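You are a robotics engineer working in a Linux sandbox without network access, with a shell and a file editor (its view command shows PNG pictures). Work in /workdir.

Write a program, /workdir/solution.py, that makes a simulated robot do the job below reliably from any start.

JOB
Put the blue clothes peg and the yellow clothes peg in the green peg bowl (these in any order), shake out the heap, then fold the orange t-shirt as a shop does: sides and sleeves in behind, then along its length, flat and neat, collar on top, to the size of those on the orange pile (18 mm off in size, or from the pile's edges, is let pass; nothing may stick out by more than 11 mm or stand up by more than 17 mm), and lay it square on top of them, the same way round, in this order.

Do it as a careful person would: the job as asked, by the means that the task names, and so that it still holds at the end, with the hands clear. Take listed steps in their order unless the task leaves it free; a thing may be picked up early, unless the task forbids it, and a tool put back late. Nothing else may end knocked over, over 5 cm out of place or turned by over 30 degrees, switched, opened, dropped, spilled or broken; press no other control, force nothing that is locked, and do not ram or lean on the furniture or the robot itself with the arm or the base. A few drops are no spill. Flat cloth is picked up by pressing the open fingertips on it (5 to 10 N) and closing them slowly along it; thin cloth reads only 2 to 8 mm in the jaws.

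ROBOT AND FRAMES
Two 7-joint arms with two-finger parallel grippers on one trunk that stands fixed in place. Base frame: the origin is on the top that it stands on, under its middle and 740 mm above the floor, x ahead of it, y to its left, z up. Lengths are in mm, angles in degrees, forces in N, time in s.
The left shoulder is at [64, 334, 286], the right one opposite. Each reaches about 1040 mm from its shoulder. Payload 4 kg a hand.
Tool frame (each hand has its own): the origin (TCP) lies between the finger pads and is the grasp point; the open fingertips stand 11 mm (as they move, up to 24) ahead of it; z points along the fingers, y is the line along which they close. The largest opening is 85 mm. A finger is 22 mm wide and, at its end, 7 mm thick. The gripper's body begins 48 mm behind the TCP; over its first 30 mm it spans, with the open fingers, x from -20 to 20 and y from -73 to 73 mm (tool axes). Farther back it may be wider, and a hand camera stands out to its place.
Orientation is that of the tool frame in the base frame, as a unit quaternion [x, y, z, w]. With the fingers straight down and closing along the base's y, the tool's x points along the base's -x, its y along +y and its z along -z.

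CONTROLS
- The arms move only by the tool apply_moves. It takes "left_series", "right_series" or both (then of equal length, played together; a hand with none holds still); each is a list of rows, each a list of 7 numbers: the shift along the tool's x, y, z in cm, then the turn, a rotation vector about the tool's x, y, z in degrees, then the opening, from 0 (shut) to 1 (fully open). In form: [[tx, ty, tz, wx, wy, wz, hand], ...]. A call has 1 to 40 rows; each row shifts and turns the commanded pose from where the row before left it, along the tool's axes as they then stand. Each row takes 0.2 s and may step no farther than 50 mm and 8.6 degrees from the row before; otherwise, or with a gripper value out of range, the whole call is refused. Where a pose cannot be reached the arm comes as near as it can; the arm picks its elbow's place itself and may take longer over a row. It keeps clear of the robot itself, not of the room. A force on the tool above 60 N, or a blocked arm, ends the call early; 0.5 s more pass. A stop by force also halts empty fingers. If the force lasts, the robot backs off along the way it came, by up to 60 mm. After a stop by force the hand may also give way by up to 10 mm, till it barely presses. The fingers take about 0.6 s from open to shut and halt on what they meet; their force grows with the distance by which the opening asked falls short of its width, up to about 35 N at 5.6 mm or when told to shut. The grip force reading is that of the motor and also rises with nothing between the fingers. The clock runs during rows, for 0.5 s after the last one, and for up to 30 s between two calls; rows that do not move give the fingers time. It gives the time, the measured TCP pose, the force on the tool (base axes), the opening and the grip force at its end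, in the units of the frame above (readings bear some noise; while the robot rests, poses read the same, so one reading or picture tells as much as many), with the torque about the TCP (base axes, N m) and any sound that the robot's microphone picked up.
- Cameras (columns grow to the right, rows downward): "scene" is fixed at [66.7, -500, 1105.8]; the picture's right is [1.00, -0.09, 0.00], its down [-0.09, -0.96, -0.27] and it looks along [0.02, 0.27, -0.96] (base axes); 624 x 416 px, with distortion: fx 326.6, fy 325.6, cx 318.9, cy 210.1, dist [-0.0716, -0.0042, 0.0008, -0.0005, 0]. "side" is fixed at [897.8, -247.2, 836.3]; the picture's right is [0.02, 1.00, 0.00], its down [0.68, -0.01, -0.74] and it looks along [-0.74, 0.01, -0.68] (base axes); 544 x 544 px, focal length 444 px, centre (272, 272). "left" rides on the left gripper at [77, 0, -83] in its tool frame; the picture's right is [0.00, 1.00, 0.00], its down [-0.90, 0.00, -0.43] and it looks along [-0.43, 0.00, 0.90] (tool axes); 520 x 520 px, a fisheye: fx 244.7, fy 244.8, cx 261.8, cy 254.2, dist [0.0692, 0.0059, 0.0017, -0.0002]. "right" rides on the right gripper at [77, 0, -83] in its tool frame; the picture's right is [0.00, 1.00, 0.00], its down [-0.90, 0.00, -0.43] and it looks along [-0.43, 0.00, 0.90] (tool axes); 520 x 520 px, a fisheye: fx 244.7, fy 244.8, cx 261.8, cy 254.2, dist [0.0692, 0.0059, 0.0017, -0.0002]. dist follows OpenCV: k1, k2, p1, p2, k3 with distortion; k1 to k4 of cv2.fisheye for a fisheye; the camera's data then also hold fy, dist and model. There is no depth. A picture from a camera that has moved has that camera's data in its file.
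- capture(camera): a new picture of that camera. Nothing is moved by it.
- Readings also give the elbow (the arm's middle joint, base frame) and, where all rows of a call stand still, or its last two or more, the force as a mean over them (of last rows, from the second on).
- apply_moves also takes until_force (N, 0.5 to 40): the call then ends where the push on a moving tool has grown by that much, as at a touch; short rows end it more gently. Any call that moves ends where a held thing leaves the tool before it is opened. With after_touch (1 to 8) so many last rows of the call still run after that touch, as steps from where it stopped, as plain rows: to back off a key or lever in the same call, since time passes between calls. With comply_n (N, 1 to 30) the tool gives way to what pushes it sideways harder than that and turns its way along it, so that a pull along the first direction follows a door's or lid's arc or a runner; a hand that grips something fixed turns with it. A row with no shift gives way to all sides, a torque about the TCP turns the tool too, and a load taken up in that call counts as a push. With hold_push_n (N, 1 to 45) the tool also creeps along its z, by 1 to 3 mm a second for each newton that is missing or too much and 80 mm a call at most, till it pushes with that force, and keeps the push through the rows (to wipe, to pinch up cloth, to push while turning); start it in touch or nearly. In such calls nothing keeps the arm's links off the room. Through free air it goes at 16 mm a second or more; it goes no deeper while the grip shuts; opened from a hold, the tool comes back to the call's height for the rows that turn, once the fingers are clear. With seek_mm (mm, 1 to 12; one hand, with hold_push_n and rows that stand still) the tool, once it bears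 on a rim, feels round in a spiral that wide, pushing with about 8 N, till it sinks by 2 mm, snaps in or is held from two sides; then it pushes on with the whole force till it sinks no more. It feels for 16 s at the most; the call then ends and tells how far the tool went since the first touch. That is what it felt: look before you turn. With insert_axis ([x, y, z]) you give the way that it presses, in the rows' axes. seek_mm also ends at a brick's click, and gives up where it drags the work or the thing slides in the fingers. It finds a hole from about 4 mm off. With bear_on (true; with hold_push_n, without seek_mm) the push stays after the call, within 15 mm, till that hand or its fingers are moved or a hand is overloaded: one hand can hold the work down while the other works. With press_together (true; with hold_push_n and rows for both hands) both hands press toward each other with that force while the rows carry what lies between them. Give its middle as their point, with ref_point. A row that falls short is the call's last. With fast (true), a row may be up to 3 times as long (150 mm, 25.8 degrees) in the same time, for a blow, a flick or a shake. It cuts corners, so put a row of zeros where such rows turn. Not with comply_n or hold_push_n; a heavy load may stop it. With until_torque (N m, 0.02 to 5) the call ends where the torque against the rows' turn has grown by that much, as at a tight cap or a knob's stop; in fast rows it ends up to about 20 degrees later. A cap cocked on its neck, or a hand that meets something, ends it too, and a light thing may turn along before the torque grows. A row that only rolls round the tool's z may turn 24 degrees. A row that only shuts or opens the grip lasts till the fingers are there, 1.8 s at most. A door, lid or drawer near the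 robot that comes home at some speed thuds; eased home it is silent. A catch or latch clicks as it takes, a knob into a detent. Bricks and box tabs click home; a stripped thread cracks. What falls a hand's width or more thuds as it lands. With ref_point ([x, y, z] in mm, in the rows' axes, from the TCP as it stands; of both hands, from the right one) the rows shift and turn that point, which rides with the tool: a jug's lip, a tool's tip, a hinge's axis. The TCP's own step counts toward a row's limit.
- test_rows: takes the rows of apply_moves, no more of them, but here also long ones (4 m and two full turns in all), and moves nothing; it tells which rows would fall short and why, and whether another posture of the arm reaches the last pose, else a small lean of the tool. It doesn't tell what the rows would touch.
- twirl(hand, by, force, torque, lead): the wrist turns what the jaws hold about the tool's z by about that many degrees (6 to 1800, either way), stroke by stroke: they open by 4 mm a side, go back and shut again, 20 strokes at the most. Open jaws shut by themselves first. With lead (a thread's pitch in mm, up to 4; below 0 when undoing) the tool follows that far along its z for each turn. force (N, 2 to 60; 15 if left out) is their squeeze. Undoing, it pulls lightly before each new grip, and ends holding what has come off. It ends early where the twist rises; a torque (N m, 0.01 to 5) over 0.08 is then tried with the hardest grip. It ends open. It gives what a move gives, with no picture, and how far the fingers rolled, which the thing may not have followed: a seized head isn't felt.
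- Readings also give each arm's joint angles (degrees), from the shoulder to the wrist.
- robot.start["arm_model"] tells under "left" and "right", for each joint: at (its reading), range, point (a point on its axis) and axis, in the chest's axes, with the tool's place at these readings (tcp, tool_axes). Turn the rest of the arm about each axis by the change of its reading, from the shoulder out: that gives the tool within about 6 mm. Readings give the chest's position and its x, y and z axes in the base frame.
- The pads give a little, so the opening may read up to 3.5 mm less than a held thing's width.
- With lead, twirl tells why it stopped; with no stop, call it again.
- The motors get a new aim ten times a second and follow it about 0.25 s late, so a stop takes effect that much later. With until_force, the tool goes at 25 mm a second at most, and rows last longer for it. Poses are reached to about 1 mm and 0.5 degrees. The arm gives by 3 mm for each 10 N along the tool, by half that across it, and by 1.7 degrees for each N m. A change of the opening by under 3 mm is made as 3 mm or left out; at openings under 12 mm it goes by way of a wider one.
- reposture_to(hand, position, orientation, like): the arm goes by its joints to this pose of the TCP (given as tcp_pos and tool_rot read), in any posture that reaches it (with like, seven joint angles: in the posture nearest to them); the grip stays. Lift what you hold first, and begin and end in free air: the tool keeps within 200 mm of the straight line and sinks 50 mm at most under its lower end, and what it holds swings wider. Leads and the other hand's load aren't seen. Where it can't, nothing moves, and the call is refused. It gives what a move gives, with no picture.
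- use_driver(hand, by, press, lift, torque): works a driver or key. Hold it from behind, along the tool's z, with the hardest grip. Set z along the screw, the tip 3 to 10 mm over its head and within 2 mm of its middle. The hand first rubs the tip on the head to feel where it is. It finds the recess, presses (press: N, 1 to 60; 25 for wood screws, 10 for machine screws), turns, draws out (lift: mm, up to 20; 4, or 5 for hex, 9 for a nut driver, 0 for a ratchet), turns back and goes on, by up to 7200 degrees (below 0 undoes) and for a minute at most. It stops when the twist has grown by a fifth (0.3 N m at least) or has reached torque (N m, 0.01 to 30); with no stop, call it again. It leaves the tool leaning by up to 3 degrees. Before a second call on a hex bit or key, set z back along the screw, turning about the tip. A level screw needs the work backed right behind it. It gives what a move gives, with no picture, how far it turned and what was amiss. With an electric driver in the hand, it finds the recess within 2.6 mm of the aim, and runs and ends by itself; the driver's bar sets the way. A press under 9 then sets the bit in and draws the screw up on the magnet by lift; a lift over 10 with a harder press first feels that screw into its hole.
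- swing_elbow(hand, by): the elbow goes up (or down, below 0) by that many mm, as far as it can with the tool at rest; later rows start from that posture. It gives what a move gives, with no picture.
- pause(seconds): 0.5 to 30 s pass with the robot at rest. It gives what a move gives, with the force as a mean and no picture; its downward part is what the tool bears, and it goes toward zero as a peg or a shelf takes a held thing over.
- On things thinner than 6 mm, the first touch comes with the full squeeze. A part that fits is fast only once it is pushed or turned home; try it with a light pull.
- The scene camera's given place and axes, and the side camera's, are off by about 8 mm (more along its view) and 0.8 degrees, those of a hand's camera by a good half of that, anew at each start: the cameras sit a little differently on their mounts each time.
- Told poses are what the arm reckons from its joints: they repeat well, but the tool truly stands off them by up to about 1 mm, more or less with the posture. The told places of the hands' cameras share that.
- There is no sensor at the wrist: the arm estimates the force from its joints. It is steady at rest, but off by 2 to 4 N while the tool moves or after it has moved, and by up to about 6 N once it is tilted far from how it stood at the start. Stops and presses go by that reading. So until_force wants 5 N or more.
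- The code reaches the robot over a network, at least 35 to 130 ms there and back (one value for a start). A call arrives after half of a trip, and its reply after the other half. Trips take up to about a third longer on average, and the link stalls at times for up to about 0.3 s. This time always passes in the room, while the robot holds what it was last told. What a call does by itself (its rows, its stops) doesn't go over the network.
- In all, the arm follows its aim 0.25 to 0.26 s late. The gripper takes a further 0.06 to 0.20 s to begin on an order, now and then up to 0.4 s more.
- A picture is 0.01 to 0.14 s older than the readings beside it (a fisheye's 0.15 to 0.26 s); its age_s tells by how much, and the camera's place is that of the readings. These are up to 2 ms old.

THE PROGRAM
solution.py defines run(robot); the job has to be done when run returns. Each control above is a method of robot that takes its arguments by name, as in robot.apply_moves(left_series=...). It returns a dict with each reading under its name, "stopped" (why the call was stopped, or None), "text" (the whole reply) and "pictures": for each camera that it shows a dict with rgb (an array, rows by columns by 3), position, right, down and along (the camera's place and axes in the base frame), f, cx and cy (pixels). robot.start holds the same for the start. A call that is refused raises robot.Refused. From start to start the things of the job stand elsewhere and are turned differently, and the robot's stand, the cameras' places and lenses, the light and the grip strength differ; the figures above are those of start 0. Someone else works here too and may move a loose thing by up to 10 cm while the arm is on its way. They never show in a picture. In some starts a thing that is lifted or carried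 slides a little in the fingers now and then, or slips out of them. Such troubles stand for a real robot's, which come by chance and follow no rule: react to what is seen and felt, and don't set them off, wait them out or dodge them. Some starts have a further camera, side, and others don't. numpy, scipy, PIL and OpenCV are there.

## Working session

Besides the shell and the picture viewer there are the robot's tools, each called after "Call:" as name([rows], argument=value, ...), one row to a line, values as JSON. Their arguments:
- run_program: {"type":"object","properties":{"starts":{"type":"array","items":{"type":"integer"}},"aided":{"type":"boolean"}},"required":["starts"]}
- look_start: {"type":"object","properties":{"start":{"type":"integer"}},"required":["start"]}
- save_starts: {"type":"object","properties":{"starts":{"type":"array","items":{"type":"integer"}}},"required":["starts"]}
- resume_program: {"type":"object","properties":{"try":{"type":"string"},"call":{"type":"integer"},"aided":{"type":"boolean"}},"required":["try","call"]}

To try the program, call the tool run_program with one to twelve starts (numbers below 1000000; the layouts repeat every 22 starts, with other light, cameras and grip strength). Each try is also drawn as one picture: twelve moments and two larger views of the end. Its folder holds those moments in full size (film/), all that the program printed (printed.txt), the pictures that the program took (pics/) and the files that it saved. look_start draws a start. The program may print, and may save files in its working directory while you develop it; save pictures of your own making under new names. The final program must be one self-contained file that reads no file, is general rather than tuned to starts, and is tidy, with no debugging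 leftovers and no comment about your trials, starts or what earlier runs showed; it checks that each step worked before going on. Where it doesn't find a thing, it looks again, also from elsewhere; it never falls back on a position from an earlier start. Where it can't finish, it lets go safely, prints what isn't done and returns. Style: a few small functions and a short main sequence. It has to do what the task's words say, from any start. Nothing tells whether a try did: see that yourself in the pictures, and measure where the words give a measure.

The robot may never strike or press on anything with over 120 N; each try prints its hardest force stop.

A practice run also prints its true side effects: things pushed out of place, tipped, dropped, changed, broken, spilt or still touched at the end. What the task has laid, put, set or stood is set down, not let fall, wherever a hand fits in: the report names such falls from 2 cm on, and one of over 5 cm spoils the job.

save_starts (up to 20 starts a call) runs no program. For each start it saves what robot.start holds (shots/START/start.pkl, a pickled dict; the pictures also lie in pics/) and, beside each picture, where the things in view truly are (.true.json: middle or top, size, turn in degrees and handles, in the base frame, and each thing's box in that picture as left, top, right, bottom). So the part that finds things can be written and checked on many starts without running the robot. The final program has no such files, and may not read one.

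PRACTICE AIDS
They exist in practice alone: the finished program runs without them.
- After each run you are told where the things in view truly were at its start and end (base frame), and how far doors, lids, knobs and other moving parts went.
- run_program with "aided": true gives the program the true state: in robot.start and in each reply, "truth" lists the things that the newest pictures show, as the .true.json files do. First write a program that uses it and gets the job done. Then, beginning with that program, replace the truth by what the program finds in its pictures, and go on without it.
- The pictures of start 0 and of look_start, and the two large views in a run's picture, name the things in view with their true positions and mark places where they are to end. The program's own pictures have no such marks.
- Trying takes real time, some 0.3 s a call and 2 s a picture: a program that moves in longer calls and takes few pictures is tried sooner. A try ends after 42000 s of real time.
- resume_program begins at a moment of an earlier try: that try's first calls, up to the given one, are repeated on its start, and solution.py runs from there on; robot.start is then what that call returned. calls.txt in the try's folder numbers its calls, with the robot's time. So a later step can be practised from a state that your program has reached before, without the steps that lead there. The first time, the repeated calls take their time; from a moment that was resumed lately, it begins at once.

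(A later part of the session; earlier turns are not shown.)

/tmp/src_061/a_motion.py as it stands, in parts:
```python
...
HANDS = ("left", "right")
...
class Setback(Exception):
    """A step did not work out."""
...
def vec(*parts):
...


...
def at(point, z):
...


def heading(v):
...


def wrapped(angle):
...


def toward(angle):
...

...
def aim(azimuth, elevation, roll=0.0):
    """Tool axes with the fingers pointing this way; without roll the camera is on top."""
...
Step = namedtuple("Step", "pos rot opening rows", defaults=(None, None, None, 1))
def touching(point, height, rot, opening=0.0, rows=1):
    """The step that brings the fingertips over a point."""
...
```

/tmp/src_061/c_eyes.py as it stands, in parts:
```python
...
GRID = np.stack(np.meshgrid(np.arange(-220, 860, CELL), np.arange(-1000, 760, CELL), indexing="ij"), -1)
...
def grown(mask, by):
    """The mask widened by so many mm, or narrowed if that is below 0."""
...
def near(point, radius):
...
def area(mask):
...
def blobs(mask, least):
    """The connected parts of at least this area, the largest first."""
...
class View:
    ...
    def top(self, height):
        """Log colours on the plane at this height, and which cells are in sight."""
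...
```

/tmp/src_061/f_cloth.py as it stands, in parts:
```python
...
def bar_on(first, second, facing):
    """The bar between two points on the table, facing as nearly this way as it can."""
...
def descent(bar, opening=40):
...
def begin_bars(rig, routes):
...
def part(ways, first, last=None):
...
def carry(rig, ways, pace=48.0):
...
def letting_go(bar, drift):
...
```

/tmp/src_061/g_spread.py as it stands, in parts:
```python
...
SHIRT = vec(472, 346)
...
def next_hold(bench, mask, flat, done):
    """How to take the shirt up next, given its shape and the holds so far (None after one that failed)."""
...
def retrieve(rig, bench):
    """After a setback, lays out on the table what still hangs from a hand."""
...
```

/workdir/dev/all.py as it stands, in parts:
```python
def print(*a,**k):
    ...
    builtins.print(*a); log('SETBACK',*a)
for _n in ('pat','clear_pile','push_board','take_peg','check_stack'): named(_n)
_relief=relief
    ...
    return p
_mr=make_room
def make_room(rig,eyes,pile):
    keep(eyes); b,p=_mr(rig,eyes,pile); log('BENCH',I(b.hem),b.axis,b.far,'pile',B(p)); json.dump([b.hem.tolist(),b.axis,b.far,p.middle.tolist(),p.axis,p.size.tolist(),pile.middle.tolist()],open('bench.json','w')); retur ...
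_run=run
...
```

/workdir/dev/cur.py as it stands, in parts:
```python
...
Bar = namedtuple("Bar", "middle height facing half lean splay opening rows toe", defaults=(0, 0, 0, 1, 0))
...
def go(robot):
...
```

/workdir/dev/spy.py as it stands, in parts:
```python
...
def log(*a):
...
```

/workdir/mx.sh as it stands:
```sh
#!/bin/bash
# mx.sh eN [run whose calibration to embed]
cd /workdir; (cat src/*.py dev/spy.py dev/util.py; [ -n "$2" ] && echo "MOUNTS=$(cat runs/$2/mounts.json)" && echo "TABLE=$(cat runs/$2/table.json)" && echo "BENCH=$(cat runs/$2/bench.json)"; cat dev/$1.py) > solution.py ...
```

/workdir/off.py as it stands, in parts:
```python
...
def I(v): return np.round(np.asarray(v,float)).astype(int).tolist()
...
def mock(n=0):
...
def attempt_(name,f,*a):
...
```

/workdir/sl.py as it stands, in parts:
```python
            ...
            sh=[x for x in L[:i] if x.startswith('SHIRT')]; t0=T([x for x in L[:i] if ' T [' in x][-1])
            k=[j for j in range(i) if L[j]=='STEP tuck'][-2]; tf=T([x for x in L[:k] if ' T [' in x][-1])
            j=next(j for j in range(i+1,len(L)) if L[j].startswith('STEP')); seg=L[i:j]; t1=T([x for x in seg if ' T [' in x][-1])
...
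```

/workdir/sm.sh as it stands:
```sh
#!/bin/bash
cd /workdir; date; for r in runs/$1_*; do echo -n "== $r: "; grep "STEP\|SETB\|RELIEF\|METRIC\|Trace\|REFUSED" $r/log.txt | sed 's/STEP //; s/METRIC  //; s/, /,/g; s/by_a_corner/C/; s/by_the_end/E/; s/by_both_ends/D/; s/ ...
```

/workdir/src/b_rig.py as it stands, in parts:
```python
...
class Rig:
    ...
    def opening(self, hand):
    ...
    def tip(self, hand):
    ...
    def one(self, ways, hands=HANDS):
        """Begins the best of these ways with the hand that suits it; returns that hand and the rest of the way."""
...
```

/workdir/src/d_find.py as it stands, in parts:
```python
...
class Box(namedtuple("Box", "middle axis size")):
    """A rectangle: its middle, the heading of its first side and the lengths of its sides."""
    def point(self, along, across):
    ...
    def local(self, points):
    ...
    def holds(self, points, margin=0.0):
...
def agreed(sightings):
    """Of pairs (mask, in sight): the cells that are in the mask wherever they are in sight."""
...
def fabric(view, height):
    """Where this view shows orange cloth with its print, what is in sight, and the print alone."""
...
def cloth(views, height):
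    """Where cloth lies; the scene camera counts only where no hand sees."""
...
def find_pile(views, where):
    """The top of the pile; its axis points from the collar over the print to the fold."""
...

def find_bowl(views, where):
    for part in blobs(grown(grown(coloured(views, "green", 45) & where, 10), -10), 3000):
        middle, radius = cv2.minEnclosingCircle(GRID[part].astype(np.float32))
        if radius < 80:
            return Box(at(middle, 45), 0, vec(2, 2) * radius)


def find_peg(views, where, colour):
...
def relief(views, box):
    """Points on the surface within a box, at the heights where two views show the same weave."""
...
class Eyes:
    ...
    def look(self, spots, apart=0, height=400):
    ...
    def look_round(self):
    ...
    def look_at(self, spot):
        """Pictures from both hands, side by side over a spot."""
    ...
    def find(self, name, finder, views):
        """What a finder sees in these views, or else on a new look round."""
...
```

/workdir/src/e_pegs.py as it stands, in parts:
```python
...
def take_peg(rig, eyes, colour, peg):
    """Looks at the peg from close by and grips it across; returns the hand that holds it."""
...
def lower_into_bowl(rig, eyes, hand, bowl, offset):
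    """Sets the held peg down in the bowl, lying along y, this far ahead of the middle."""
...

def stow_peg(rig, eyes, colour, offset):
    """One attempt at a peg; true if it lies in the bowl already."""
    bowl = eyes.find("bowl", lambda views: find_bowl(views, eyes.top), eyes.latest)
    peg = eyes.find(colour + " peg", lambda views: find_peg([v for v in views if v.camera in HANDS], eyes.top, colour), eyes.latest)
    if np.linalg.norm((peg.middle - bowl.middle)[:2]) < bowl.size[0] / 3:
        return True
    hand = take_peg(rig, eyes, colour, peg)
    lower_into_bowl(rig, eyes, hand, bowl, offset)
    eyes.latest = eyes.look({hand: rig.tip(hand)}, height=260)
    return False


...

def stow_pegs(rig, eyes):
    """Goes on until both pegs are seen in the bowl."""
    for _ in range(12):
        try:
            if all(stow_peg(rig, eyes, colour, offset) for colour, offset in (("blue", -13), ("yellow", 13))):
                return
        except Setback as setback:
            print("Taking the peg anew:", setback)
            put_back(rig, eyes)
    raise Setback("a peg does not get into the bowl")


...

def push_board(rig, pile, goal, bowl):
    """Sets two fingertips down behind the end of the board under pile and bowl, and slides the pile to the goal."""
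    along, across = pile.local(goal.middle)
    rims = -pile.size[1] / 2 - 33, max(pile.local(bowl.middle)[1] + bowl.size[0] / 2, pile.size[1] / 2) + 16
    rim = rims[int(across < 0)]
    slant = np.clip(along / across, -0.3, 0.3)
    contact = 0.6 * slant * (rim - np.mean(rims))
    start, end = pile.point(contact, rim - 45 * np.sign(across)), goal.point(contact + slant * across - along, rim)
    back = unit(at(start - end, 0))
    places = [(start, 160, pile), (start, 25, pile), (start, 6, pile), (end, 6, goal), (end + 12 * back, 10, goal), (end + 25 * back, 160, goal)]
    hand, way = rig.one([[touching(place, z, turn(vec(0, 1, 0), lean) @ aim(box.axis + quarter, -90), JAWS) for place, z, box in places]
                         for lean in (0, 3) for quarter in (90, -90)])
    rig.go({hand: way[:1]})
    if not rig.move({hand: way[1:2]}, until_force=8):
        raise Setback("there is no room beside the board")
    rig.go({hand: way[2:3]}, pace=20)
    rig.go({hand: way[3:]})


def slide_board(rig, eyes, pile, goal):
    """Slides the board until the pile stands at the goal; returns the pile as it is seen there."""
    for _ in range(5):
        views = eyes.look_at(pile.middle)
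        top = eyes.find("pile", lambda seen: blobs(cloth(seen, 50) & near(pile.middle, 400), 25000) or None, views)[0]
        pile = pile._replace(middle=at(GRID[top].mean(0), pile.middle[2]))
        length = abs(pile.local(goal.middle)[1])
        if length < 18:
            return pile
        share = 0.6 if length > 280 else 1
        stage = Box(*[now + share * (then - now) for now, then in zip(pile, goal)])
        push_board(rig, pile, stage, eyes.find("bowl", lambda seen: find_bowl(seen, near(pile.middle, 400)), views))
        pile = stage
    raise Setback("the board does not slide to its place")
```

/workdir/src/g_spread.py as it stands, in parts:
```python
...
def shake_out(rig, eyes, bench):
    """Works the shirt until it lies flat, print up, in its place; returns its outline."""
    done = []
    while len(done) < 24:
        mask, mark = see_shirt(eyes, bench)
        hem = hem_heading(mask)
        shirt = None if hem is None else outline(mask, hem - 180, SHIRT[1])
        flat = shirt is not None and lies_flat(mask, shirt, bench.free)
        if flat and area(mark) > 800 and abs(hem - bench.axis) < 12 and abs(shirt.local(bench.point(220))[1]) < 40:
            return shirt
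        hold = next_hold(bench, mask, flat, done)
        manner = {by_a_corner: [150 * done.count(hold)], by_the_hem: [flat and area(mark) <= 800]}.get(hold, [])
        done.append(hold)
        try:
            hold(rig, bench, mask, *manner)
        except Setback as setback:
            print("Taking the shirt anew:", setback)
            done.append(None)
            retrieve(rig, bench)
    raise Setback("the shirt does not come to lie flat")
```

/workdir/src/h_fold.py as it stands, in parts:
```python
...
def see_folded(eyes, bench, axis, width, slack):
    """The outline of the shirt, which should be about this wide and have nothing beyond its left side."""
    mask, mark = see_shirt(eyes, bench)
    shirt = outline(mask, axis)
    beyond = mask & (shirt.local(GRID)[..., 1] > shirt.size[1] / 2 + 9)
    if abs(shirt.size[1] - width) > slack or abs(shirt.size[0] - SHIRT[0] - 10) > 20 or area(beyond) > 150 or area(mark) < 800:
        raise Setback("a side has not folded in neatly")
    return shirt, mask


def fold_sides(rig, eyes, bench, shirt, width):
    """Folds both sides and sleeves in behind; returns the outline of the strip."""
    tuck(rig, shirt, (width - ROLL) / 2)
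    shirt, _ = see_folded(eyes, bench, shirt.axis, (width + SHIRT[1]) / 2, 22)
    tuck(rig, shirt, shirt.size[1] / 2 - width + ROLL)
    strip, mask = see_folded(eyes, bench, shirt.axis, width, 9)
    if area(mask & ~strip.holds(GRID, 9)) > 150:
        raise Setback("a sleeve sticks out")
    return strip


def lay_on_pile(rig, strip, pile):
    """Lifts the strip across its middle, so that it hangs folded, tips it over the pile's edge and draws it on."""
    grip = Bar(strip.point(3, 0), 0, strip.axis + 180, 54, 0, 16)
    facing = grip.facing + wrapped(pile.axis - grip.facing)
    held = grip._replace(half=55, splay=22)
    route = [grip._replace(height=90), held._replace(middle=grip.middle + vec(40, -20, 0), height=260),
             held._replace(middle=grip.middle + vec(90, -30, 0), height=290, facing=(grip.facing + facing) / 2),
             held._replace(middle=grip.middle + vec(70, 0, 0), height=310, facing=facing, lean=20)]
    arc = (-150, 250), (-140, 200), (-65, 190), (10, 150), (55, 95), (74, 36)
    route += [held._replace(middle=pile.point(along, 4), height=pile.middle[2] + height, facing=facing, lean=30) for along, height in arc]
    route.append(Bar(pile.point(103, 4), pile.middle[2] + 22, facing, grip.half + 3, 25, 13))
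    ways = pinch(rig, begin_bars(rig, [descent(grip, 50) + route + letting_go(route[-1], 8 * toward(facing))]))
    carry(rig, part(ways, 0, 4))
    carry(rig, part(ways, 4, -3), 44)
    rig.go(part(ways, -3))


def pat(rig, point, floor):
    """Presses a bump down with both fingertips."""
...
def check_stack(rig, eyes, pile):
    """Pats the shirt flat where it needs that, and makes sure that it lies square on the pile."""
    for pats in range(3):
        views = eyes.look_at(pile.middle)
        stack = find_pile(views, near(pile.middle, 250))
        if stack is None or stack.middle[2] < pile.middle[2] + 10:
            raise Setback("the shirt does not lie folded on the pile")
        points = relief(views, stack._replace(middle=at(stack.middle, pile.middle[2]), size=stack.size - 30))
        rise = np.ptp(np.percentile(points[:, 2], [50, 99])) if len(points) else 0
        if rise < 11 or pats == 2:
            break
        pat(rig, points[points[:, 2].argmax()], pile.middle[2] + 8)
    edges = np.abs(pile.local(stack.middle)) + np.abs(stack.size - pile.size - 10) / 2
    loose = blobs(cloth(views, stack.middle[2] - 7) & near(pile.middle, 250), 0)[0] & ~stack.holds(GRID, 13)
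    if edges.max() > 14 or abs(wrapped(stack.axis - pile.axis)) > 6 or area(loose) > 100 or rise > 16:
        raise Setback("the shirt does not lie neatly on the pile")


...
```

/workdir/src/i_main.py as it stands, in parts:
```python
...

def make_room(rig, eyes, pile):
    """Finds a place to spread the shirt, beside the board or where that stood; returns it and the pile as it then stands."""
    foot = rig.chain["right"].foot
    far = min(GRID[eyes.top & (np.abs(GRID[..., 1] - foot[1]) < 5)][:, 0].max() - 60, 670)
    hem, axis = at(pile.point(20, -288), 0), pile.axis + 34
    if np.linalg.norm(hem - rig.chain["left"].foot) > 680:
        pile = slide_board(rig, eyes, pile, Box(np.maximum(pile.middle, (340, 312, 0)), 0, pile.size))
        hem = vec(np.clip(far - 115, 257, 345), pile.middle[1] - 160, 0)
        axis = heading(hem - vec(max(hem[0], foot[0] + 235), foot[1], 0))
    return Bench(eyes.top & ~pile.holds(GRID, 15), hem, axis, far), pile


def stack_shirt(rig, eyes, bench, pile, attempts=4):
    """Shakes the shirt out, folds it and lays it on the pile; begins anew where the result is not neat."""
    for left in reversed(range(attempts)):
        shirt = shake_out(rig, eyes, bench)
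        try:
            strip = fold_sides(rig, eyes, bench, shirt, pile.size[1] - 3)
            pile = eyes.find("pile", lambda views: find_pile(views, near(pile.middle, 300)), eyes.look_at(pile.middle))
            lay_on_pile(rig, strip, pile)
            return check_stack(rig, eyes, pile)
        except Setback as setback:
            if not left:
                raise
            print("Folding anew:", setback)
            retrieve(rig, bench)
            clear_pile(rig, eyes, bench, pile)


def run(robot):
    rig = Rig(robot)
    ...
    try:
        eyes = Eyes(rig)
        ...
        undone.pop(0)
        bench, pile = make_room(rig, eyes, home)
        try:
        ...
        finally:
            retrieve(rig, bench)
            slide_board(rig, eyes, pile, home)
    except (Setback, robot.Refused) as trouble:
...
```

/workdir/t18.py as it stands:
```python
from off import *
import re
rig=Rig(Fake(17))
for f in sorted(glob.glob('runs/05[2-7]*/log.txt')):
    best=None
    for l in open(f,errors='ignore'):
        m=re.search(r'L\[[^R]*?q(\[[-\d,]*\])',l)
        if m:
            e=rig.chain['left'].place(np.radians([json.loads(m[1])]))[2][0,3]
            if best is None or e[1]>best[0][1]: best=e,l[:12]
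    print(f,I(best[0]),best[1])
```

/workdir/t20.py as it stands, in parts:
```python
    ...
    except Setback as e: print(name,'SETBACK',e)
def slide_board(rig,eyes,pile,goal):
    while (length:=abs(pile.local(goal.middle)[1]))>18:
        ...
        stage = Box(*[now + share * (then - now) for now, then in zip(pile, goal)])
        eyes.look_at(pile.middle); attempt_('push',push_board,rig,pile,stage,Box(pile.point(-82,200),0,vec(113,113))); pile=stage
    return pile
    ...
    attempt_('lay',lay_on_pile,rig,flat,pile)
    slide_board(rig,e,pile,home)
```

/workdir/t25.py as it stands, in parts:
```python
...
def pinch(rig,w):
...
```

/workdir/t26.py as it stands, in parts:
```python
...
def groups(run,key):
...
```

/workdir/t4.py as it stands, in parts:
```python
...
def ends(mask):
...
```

View /workdir/pics/t.png

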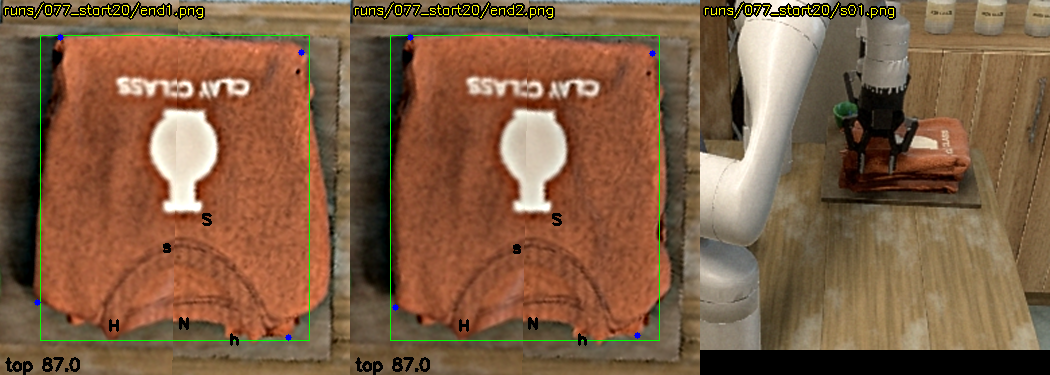

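```bash
cd /workdir && diff <(sed -n '/^def tuck/,/^def pat/p' runs/061_start20/solution.py) <(sed -n '/^def tuck/,/^def pat/p' src/h_fold.py) | grep '^<' | cut -c1-200; for r in runs/061_* runs/066_*; do echo == $r; grep "^SHIRT\|^STEP\|^SETB" $r/log.txt | grep -B1 -A1 "STEP tuck" | grep -v "^--" | sed 's/SHIRT [-0-9None]* \[[^]]*\] //; s/STEP tuck/|/; s/, /,/g; s/print/p/; s/\.0 / /' | tr '\n' ' '; echo; done; python3 sl.py 061 066 | cut -c1-200
```

```text
<     """Lifts the shirt along a line so far from its middle and lets the side beyond it fall in behind."""
<     out = toward(shirt.axis + 90 * np.sign(offset))
<     grip = bar_on(shirt.point(28 - shirt.size[0] / 2, offset), shirt.point(shirt.size[0] / 2 - 42, offset), heading(out))
<     """Lifts the strip across its middle, so that it hangs folded, and tips it over its loose ends onto the pile."""
<     grip = Bar(strip.point(7, 0), 0, strip.axis + 180, 54, 0, 18)
<     facing = grip.facing + wrapped(pile.axis + 2 - grip.facing)
<     held = grip._replace(splay=26)
<     arc = (-145, 248, 30, 26), (-70, 224, 30, 26), (-5, 160, 30, 26), (42, 95, 25, 22), (84, 44, 20, 14)
<     route += [Bar(pile.point(along, 0), pile.middle[2] + height, facing, grip.half, lean, splay) for along, height, lean, splay in arc]
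<     route.append(Bar(pile.point(102, 0), pile.middle[2] + 20, facing, grip.half + 3, 20, 13))
< 
< 
< def square_up(rig, pile):
<     """Nudges the folded shirt in from both sides at its loose end, where it has spread."""
<     beside = Bar(pile.point(-58, 0), pile.middle[2] + 12, pile.axis, pile.size[1] / 2 + 40, 0, 10, 45)
<     against = beside._replace(half=pile.size[1] / 2 - 5)
<     ways = begin_bars(rig, [[beside._replace(height=200), beside, against, against,
<                              beside._replace(height=beside.height + 40), beside._replace(height=200)]])
<     rig.go(part(ways, 0, 1))
<     rig.go(part(ways, 1, 3), 12)
<     rig.go(part(ways, 3), 30)
== runs/061_start13
ax-91.2 [474,354] p 4176 [80,0] | ax-90.8 [489,270] p 4708 [86,43] | ax-91.1 [492,210] p 5628 [87,-4] 
== runs/061_start14
ax-88.6 [462,334] p 4168 [86,16] | ax-87.4 [460,261] p 4660 [83,44] ax-88.4 [475,324] p 4212 [81,30] | ax-85.7 [484,262] p 5200 [82,49] | ax-85.4 [490,206] p 5668 [88,9] 
== runs/061_start15

== runs/061_start18
ax-92.4 [480,351] p 4216 [81,3] | ax-92.7 [490,261] p 4872 [85,47] | ax-92.3 [493,208] p 5372 [86,4] 
== runs/061_start20
ax-90.9 [478,353] p 4236 [83,4] | ax-91.1 [488,262] p 4716 [86,46] | ax-90.6 [490,203] p 5464 [88,1] 
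== runs/061_start23
ax-88.8 [476,349] p 4252 [80,1] | ax-89.2 [489,266] p 4608 [86,42] | ax-88.6 [493,200] p 5192 [87,-7] 
== runs/066_start22

== runs/066_start24
ax-91.6 [477,348] p 4140 [81,5] | ax-92.6 [490,267] p 4916 [84,48] | ax-91.4 [490,208] p 5244 [88,2] ax-87.5 [458,348] p 3516 [85,-30] | ax-89.5 [471,274] p 3524 [94,12] | ax-87.4 [481,214] p 4320 [86,-39] ax-89.3 [469,352] p 4060 [77,4] | ax-90.9 [483,269] p 4800 [83,51] | ax-89.3 [484,204] p 5636 [83,1] ax-89.7 [469,354] p 4036 [81,3] | ax-91.6 [484,274] p 4624 [85,44] | ax-90.8 [489,206] p 5408 [85,-6] 
== runs/066_start27

== runs/066_start29
ax-91.5 [472,352] p 4360 [80,3] | ax-92.4 [487,266] p 5076 [84,48] | ax-92.3 [491,202] p 6172 [85,0] ax-88.9 [475,346] p 4180 [82,12] | ax-89.2 [483,266] p 5276 [83,52] | ax-88.2 [489,207] p 5840 [87,3] 
== runs/066_start30
ax-91 [473,350] p 4268.0 [81,5] | ax-92.1 [489,269] p 4912 [87,49] | ax-91.6 [492,201] p 6108 [87,-1] ax-90.6 [455,348] p 4272 [76,1] | ax-92.2 [479,258] p 4904 [87,46] | ax-90 [484,208] p 5632.0 [92,1] 
== runs/066_start37

start13 flat [-156  166] [1 1] strip 492, 210 sh [-90 107] hemw 203 tips2,1 [ 46 -19] z [ 5 10] top 25.0 -> [8 5] 7.0/6.7 6.7/5.1
start14 flat [-210  120] [   1 -147] strip 490, 206 sh [-108   80] hemw 204 tips2,1 [ 8 44] z [5 1] top 26.0 -> [20  5] 6.8/6.0 5.2/4.7
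start18 flat [-175  163] [1 1] strip 493, 208 sh [-107  101] hemw 208 tips2,1 [39 51] z [5 1] top 22.0 -> [  0 -24] 6.0/3.6 6.0/3.6
start20 flat [-173  170] [7 1] strip 490, 203 sh [-109   92] hemw 206 tips2,1 [33 55] z [11  2] top 21.0 -> [-2  0] 7.6/5.6 6.4/3.6
start23 flat [-158  174] [ 1 -3] strip 493, 200 sh [-104   95] hemw 201 tips2,1 [54 56] z [5 2] top 20.0 -> [ 29 -12] 7.3/5.9 5.9/5.0
start24 flat [-174  152] [1 2] strip 490, 208 sh [-91  91] hemw 212 tips2,1 [ 37 -75] z [10 16] top 25.0 -> [ 19 -58] 7.9/8.4 6.4/6.4
start24 flat [-161  149] [1 8] strip 481, 214 sh [-73  94] hemw 213 tips2,1 [ 49 -55] z [14  1] top 50.0 -> [  55 -138] 5.5/6.8 4.4/5.9
start24 flat [-202  147] [2 1] strip 484, 204 sh [-111   79] hemw 205 tips2,1 [37 27] z [ 5 13] top 26.0 -> [ 41 -62] 6.4/4.4 5.9/3.5
start24 flat [-159  181] [1 1] strip 489, 206 sh [-91 104] hemw 217 tips2,1 [59 23] z [4 8] top 23.0 -> [ 37 -15] 6.4/8.8 5.9/7.7
start29 flat [-158  173] [8 3] strip 491, 202 sh [-89  89] hemw 217 tips2,1 [51 -3] z [12 15] top 25.0 -> [18 13] 6.4/6.4 6.0/4.8
start29 flat [-193  158] [   7 -110] strip 489, 207 sh [-93  85] hemw 218 tips2,1 [40 -3] z [ 9 14] top 24.0 -> [-10  10] 6.9/6.0 6.9/5.2
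start30 flat [-176  171] [7 3] strip 492, 201 sh [-89  89] hemw 207 tips2,1 [ 45 -21] z [10 14] top 25.0 -> [15  0] 6.0/6.4 4.8/5.2
start30 flat [-264  189] [  8 -87] strip 484, 208 sh [-94  91] hemw 210 tips2,1 [45 -3] z [ 6 14] top 34.0 -> [19  4] 6.8/4.4 6.0/4.4
```

```bash
cd /workdir && for r in runs/061_start{13,14,18,20,23}; do echo == $r; grep "^STEP\|  T " $r/log.txt | grep -B1 "STEP square_up\|STEP check_stack" | grep -v "^--" | sed 's/T \S* //' | tail -4; done
```

```text
== runs/061_start13
      neck [243,298,55] open 0.29 top 89.0 C[[478,220],[447,424],[229,387],[270,181]]
STEP square_up
      neck [243,298,55] open 0.28 top 90.0 C[[477,220],[447,424],[229,387],[270,188]]
STEP check_stack
== runs/061_start14
      neck [225,304,59] open 0.28 top 90.0 C[[443,202],[447,400],[238,410],[223,213]]
STEP square_up
      neck [225,304,59] open 0.27 top 94.0 C[[447,400],[237,409],[224,216],[443,202]]
STEP check_stack
== runs/061_start18
      neck [280,305,63] open 0.29 top 94.0 C[[486,210],[495,414],[282,405],[259,202]]
STEP square_up
      neck [280,305,63] open 0.29 top 95.0 C[[485,209],[494,414],[280,402],[260,197]]
STEP check_stack
== runs/061_start20
      neck [222,291,67] open 0.29 top 88.0 C[[437,209],[433,412],[229,412],[197,224]]
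STEP square_up
      neck [222,291,65] open 0.29 top 87.0 C[[436,209],[433,412],[228,411],[197,226]]
STEP check_stack
== runs/061_start23
      neck [236,311,57] open 0.27 top 96.0 C[[460,233],[436,425],[224,410],[258,195]]
STEP square_up
      neck [237,311,55] open 0.27 top 96.0 C[[460,233],[437,425],[225,407],[258,198]]
STEP check_stack
```

```bash
cd /workdir && cp -r src src_old1 && python3 - <<'E'
import re
def sub(f,a,b):
    s=open('src/'+f).read(); assert s.count(a)==1,(f,a,s.count(a)); open('src/'+f,'w').write(s.replace(a,b))
def fn(f,name,new):
    s=open('src/'+f).read(); m=re.search(r'^def '+name+r'\(.*?(?=\n\n\n|\Z)',s,re.S|re.M); assert m,name
    open('src/'+f,'w').write(s[:m.start()]+new.strip('\n')+('\n' if m.end()==len(s) else '')+s[m.end():])
open('ed.py','w').write('''import re
def sub(f,a,b):
    s=open('/workdir/src/'+f).read(); assert s.count(a)==1,(f,a,s.count(a)); open('/workdir/src/'+f,'w').write(s.replace(a,b))
def fn(f,name,new):
    s=open('/workdir/src/'+f).read(); m=re.search(r'^def '+name+r'\\(.*?(?=\\n\\n\\n|\\Z)',s,re.S|re.M); assert m,name
    open('/workdir/src/'+f,'w').write(s[:m.start()]+new.strip('\\n')+('\\n' if m.end()==len(s) else '')+s[m.end():])
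''')
fn('e_pegs.py','stow_peg','''
def stow_peg(rig, eyes, colour, offset, stowed):
    """One attempt at a peg; true if it lies in the bowl already, where the other one may have come to hide it."""
    def finder(views):
        return find_peg([view for view in views if view.camera in HANDS], eyes.top, colour)

    if colour in stowed and not (finder(eyes.latest) or finder(eyes.look_round())):
        return True
    bowl = eyes.find("bowl", lambda views: find_bowl(views, eyes.top), eyes.latest)
    peg = eyes.find(colour + " peg", finder, eyes.latest)
    if np.linalg.norm((peg.middle - bowl.middle)[:2]) < bowl.size[0] / 3:
        stowed.add(colour)
        return True
    stowed.discard(colour)
    hand = take_peg(rig, eyes, colour, peg)
    lower_into_bowl(rig, eyes, hand, bowl, offset)
    eyes.latest = eyes.look({hand: rig.tip(hand)}, height=260)
    return False
''')
sub('e_pegs.py','''    for _ in range(12):
        try:
            if all(stow_peg(rig, eyes, colour, offset) for''','''    stowed = set()
    for _ in range(12):
        try:
            if all(stow_peg(rig, eyes, colour, offset, stowed) for''')
sub('e_pegs.py','''def push_board(rig, pile, goal, bowl):
    """Sets two fingertips down behind the end of the board under pile and bowl, and slides the pile to the goal."""
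    along, across = pile.local(goal.middle)
    rims = -pile.size[1] / 2 - 33, max(pile.local(bowl.middle)[1] + bowl.size[0] / 2, pile.size[1] / 2) + 16
''','''def board_rims(eyes, pile):
    """How far to the right and left of the pile's middle the board under pile and bowl ends."""
    bowl = eyes.find("bowl", lambda views: find_bowl(views, eyes.top), eyes.latest)
    return -pile.size[1] / 2 - 33, max(pile.local(bowl.middle)[1] + bowl.size[0] / 2, pile.size[1] / 2) + 16


def push_board(rig, pile, goal, rims):
    """Sets two fingertips down behind the end of the board, and slides it until the pile is at the goal."""
    along, across = pile.local(goal.middle)
''')
sub('e_pegs.py','def slide_board(rig, eyes, pile, goal):','def slide_board(rig, eyes, pile, goal, rims):')
sub('e_pegs.py','''eyes.find("bowl", lambda seen: find_bowl(seen, near(pile.middle, 400)), views))''','rims)')
sub('i_main.py','def make_room(rig, eyes, pile):','def make_room(rig, eyes, pile, rims):')
sub('i_main.py','0, pile.size))','0, pile.size), rims)')
sub('i_main.py','''        stow_pegs(rig, eyes)
''','''        rims = board_rims(eyes, home)
        stow_pegs(rig, eyes)
''')
sub('i_main.py','make_room(rig, eyes, home)','make_room(rig, eyes, home, rims)')
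sub('i_main.py','slide_board(rig, eyes, pile, home)','slide_board(rig, eyes, pile, home, rims)')
sub('i_main.py','''            pile = eyes.find("pile", lambda views: find_pile(views, near(pile.middle, 300)), eyes.look_at(pile.middle))
            lay_on_pile(rig, strip, pile)
            return check_stack(rig, eyes, pile)
''','''            views = eyes.look_at(pile.middle)
            pile = eyes.find("pile", lambda seen: find_pile(seen, near(pile.middle, 300)), views)
            lay_on_pile(rig, strip, pile)
            return neaten(rig, eyes, pile, print_on(views, pile))
''')
sub('g_spread.py','''    while len(done) < 24:
''','''    while True:
''')
sub('g_spread.py','''        hold = next_hold(''','''        if len(done) > 36:
            raise Setback("the shirt does not come to lie flat")
        hold = next_hold(''')
sub('g_spread.py','''            retrieve(rig, bench)
    raise Setback("the shirt does not come to lie flat")''','''            retrieve(rig, bench)''')
sub('d_find.py','''def find_bowl(''','''def print_on(views, top):
    """The print on top of the pile."""
    return agreed([fabric(view, top.middle[2])[:0:-1] for view in views if view.camera in HANDS]) & top.holds(GRID)


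def find_bowl(''')
sub('h_fold.py','''lets the side beyond it fall in behind.

    The line runs in a little toward the shoulder, which spreads again when the shirt hangs folded.
    """
    side = np.sign(offset)
    out = toward(shirt.axis + 90 * side)
    grip = bar_on(shirt.point(28 - shirt.size[0] / 2, offset + 4 * side), shirt.point(shirt.size[0] / 2 - 42, offset - 11 * side), heading(out))''','''lets the side beyond it fall in behind."""
    out = toward(shirt.axis + 90 * np.sign(offset))
    grip = bar_on(shirt.point(28 - shirt.size[0] / 2, offset), shirt.point(shirt.size[0] / 2 - 42, offset), heading(out))''')
sub('h_fold.py','    return shirt, mask\n','    return shirt, mask, mark\n')
sub('h_fold.py','shirt, _ = see_folded(eyes, bench, shirt.axis, (width + SHIRT[1]) / 2, 22)','shirt = see_folded(eyes, bench, shirt.axis, (width + SHIRT[1]) / 2, 22)[0]')
sub('h_fold.py','''    strip, mask = see_folded(eyes, bench, shirt.axis, width, 9)
    if area(mask & ~strip.holds(GRID, 9)) > 150:
        raise Setback("a sleeve sticks out")''','''    strip, mask, mark = see_folded(eyes, bench, shirt.axis, width, 9)
    if area(mask & ~strip.holds(GRID, 9)) > 150 or abs(strip.local(GRID[mark].mean(0))[1]) > 12:
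        raise Setback("the sides have not folded in evenly")''')
fn('h_fold.py','lay_on_pile','''
def pinch_layers(rig, ways):
    """Pinches folded cloth; a hand that has caught only the upper layers tries once more."""
    rest = pinch(rig, ways)
    thin = {hand: way for hand, way in ways.items() if rig.opening(hand) < 5}
    if thin:
        rig.go({hand: [Step(opening=way[0].opening, rows=3)] for hand, way in thin.items()})
        pinch(rig, thin)
    return rest


def lay_on_pile(rig, strip, pile):
    """Lifts the strip across its middle, so that it hangs folded, tips it over the pile's edge and draws it on."""
    grip = Bar(strip.point(4, 0), 0, strip.axis + 180, 54, 0, 14)
    facing = grip.facing + wrapped(pile.axis + 1 - grip.facing)
    held = grip._replace(half=55, splay=27)
    route = [grip._replace(height=90), held._replace(middle=grip.middle + vec(40, -20, 0), height=260),
             held._replace(middle=grip.middle + vec(90, -30, 0), height=290, facing=(grip.facing + facing) / 2),
             held._replace(middle=grip.middle + vec(70, 0, 0), height=310, facing=facing, lean=20)]
    arc = (-150, 250), (-140, 200), (-65, 190), (10, 150), (55, 95), (74, 36)
    route += [held._replace(middle=pile.point(along, 2), height=pile.middle[2] + height, facing=facing, lean=30) for along, height in arc]
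    route.append(Bar(pile.point(102, 2), pile.middle[2] + 22, facing, grip.half + 3, 25, 13))
    ways = pinch_layers(rig, begin_bars(rig, [descent(grip, 50) + route + letting_go(route[-1], 8 * toward(facing))]))
    carry(rig, part(ways, 0, 4))
    carry(rig, part(ways, 4, -3), 44)
    rig.go(part(ways, -3))
''')
fn('h_fold.py','check_stack','''
def nudge(rig, pile, along, side):
    """Pushes cloth that overhangs a side of the pile back in, with the flanks of both fingertips."""
    places = [(pile.point(along, side * (pile.size[1] / 2 + out)), pile.middle[2] + z)
              for out, z in ((50, 160), (50, 30), (30, 11), (-5, 11), (25, 14), (50, 160))]
    hand, way = rig.one([[touching(place, z, aim(pile.axis + quarter, -90), 45, 4) for place, z in places] for quarter in (90, -90)])
    rig.go({hand: way})


def see_stack(eyes, pile, model):
    """The outline of the laid shirt, its cells, and points on its surface; its print has to lie as the model did."""
    views = eyes.look_at(pile.middle)
    stack = find_pile(views, near(pile.middle, 250))
    if stack is None or stack.middle[2] < pile.middle[2] + 10 or abs(wrapped(stack.axis - pile.axis)) > 7:
        raise Setback("the shirt does not lie square on the pile")
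    mark = print_on(views, stack)
    if area(mark) < 0.85 * area(model) or np.abs(GRID[mark].mean(0) - GRID[model].mean(0)).max() > 16:
        raise Setback("the front of the shirt lies askew or in a pleat")
    mask = blobs(cloth(views, pile.middle[2] + 14) & near(pile.middle, 250), 0)[0]
    surface = relief(views, stack._replace(middle=at(stack.middle, pile.middle[2]), size=stack.size - 30))
    return stack, GRID[grown(grown(mask, -3), 3)], surface


def neaten(rig, eyes, pile, model):
    """Nudges the laid shirt in where it overhangs, pats it flat where it stands up, and makes sure that it is neat."""
    nudges, pats = 3, 3
    while True:
        stack, cells, surface = see_stack(eyes, pile, model)
        places = pile.local(cells)
        along, across = places[np.abs(places[:, 1]).argmax()]
        rise = np.ptp(np.percentile(surface[:, 2], [50, 99])) if len(surface) else 0
        if nudges and abs(across) > pile.size[1] / 2 + 11:
            nudge(rig, pile, np.clip(along, -65, 65), np.sign(across))
            nudges -= 1
        elif pats and rise > 10:
            pat(rig, surface[surface[:, 2].argmax()], pile.middle[2] + 8)
            pats -= 1
        else:
            break
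    size = pile.size + vec(12, 5)
    off = np.abs([places.max(0) - size / 2, places.min(0) + size / 2, np.ptp(places, axis=0) - size])
    if off.max() > 18 or not stack.holds(cells, 12).all() or rise > 16:
        raise Setback("the shirt does not lie neatly on the pile")
''')
E
cat > t27.py <<'E'
from t26 import *
import off
for run in sys.argv[1:]:
    G,n=groups(run,'METRIC'); H,_=groups(run,'STEP lay_on'); F=len(glob.glob(f'/workdir/runs/{run}/pics/*.png'))
    get=lambda k:views(run,sel=slice(F-n+k-3,F-n+k))
    for j,(k,pile,l) in enumerate(G):
        if j+1<len(G) and G[j+1][0]==k+3 or not [h for h in H if h[0]<k]: continue
        model=print_on(get([h for h in H if h[0]<k][-1][0]),pile); V=get(k)
        e=type('E',(),{'look_at':lambda s,p:V})()
        print(run[:3],run[9:],'model',area(model),I(pile.local(GRID[model].mean(0))),end=' ')
        try: stack,cells,surface=see_stack(e,pile,model)
        except Setback as s: print(s); continue
        P=pile.local(cells); size=pile.size+vec(12,5)
        print('ratio %.2f'%(area(print_on(V,stack))/area(model)),I(P.min(0)),I(P.max(0)),'off',I([P.max(0)-size/2,P.min(0)+size/2,np.ptp(P,axis=0)-size]),'out',I((np.abs(stack.local(cells))-stack.size/2).max(0)))
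E
./py t27.py 061_start{13,14,18,20,23} 066_start{24,29,30}
```

```text
061 13 model 3464.0 [37, -4] ratio 0.89 [-127, -120] [127, 111] off [[7, 4], [-7, -12], [13, 16]] out [13, 4]
061 14 model 3280.0 [35, -3] ratio 0.95 [-124, -113] [126, 110] off [[4, 2], [-3, -6], [7, 8]] out [10, 7]
061 18 model 3744.0 [39, -4] the front of the shirt lies askew or in a pleat
061 20 model 3688.0 [38, -3] ratio 0.92 [-133, -122] [125, 112] off [[4, 4], [-11, -15], [15, 19]] out [13, 11]
061 23 model 3560.0 [38, -4] the front of the shirt lies askew or in a pleat
066 24 model 3512.0 [37, -2] ratio 0.92 [-124, -111] [126, 123] off [[5, 15], [-3, -3], [8, 18]] out [9, 7]
066 24 model 3584.0 [37, -3] the shirt does not lie square on the pile
066 24 model 3548.0 [37, -2] the shirt does not lie square on the pile
066 24 model 3544.0 [37, -3] the front of the shirt lies askew or in a pleat
066 29 model 3584.0 [38, -3] ratio 0.91 [-123, -112] [127, 117] off [[7, 10], [-3, -5], [10, 14]] out [9, 6]
066 29 model 3632.0 [38, -3] ratio 0.88 [-118, -109] [128, 117] off [[8, 10], [2, -2], [5, 12]] out [10, 11]
066 30 model 3624.0 [38, -3] ratio 0.95 [-126, -112] [126, 129] off [[5, 22], [-5, -5], [10, 26]] out [11, 9]
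066 30 model 3652.0 [37, -4] ratio 0.89 [-122, -107] [125, 135] off [[4, 28], [-2, 0], [6, 28]] out [8, 10]
```

```bash
cd /workdir && python3 - <<'E'
from ed import *
sub('h_fold.py','0.85 * area(model)','0.8 * area(model)')
sub('h_fold.py','stack.holds(cells, 12)','stack.holds(cells, vec(17, 12))')
s=open('dev/all.py').read().replace("'check_stack')","'neaten','nudge')").replace("_mr=make_room\ndef make_room(rig,eyes,pile):","""_ss=see_stack
def see_stack(eyes,pile,model):
    s,c,p=_ss(eyes,pile,model); P=pile.local(c); size=pile.size+vec(12,5)
    log('STACK off',I([P.max(0)-size/2,P.min(0)+size/2,np.ptp(P,axis=0)-size]),'out',I((np.abs(s.local(c))-s.size/2).max(0))); return s,c,p
_mr=make_room
def make_room(rig,eyes,pile,rims):""").replace("_mr(rig,eyes,pile)","_mr(rig,eyes,pile,rims)")
open('dev/all.py','w').write(s)
s=open('sm.sh').read().replace('METRIC\\|','METRIC\\|STACK\\|').replace('s/check_stack//','s/neaten//'); open('sm.sh','w').write(s)
s=open('t20.py').read().replace('pile,goal):','pile,goal,rims):').replace('Box(pile.point(-82,200),0,vec(113,113))','rims').replace('e,home)','e,home,(-136,272))').replace('pile,home)','pile,home,(-136,272))'); open('t20.py','w').write(s)
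E
./py t20.py 0 3 4 5 14 15 | cut -c1-200; ./mx.sh all
```

```text
== 0 [308, -146, 48] 3 push; push; far 602.0    left room 0.14 at leg 0.75 miss 0 alone 2.63 q[67, 31, -3, 107, 23, 40, -87] p[286, -67, 116] z[24, 0, -97]
   right room 0.14 at leg 0.75 miss 0 alone 3.76 q[32, 37, 0, 93, -8, 62, -27] p[404, -67, 116] z[-24, 0, -97]
lay; push; push; 
== 3 [346, -186, 48] -3 push; push; far 606.0    left room 0.14 at leg 0.75 miss 0 alone 2.63 q[67, 31, -3, 107, 23, 40, -87] p[286, -67, 116] z[24, 0, -97]
   right room 0.14 at leg 0.75 miss 0 alone 3.76 q[32, 37, 0, 93, -8, 62, -27] p[404, -67, 116] z[-24, 0, -97]
lay; push; push; 
== 4 [340, -92, 48] 0 push; push; far 498.0    left room 0.14 at leg 0.75 miss 0 alone 2.63 q[67, 31, -3, 107, 23, 40, -87] p[286, -67, 116] z[24, 0, -97]
   right room 0.14 at leg 0.75 miss 0 alone 3.76 q[32, 37, 0, 93, -8, 62, -27] p[404, -67, 116] z[-24, 0, -97]
lay; push; push; 
== 5 [297, -242, 48] -2 push; push; far 670    left room 0.14 at leg 0.75 miss 0 alone 2.63 q[67, 31, -3, 107, 23, 40, -87] p[286, -67, 116] z[24, 0, -97]
   right room 0.14 at leg 0.75 miss 0 alone 3.76 q[32, 37, 0, 93, -8, 62, -27] p[404, -67, 116] z[-24, 0, -97]
lay; push; push; 
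== 14 [237, -125, 48] 3 push; push; far 354.0    left room 0.14 at leg 1.00 miss 0 alone 1.73 q[68, 34, -15, 110, 35, 41, -112] p[215, -71, 91] z[24, 2, -97]
   right room 0.14 at leg 1.00 miss 0 alone 3.14 q[36, 35, -3, 105, -8, 52, -29] p[333, -62, 91] z[-24, -2, -97]
lay; push; push; 
== 15 [313, 98, 48] 46 far 670    left room 0.14 at leg 2.12 miss 0 alone 1.74 q[62, 68, -5, 44, 18, 61, -61] p[438, -293, 29] z[24, -4, -97]
   right room 0.14 at leg 2.12 miss 0 alone 1.58 q[0, 53, -1, 79, -2, 62, -9] p[554, -314, 29] z[-24, 4, -97]
lay; 
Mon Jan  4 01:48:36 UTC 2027
```

```bash
cd /workdir && cat > t28.py <<'E'
from t26 import *
import off
run='066_start30'; G,n=groups(run,'METRIC'); H,_=groups(run,'STEP lay_on'); F=len(glob.glob(f'/workdir/runs/{run}/pics/*.png'))
get=lambda k:views(run,sel=slice(F-n+k-3,F-n+k))
k,pile,l=G[0]; model=print_on(get(H[0][0]),pile); V=get(k)
rig=mock(8); e=type('E',(),{'look_at':lambda s,p:V})()
attempt_('neaten',neaten,rig,e,pile,model)
for p in (pile,Box(vec(313,98,48),46,pile.size)):
  for a in (-65,65):
    for s in (1,-1): attempt_('nudge',nudge,rig,p,a,s)
E
./py t28.py | tr '\n' ' '
```

```text
neaten   SETBACK the shirt does not lie neatly on the pile nudge   ok sim 5.8 cpu 0.3 nudge   ok sim 6.4 cpu 0.3 nudge   ok sim 6.8 cpu 0.3 nudge   ok sim 5.8 cpu 0.3 nudge   ok sim 11.8 cpu 0.3 nudge   ok sim 6.4 cpu 0.3 nudge   ok sim 6.4 cpu 0.3 nudge   ok sim 6.4 cpu 0.3 
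```

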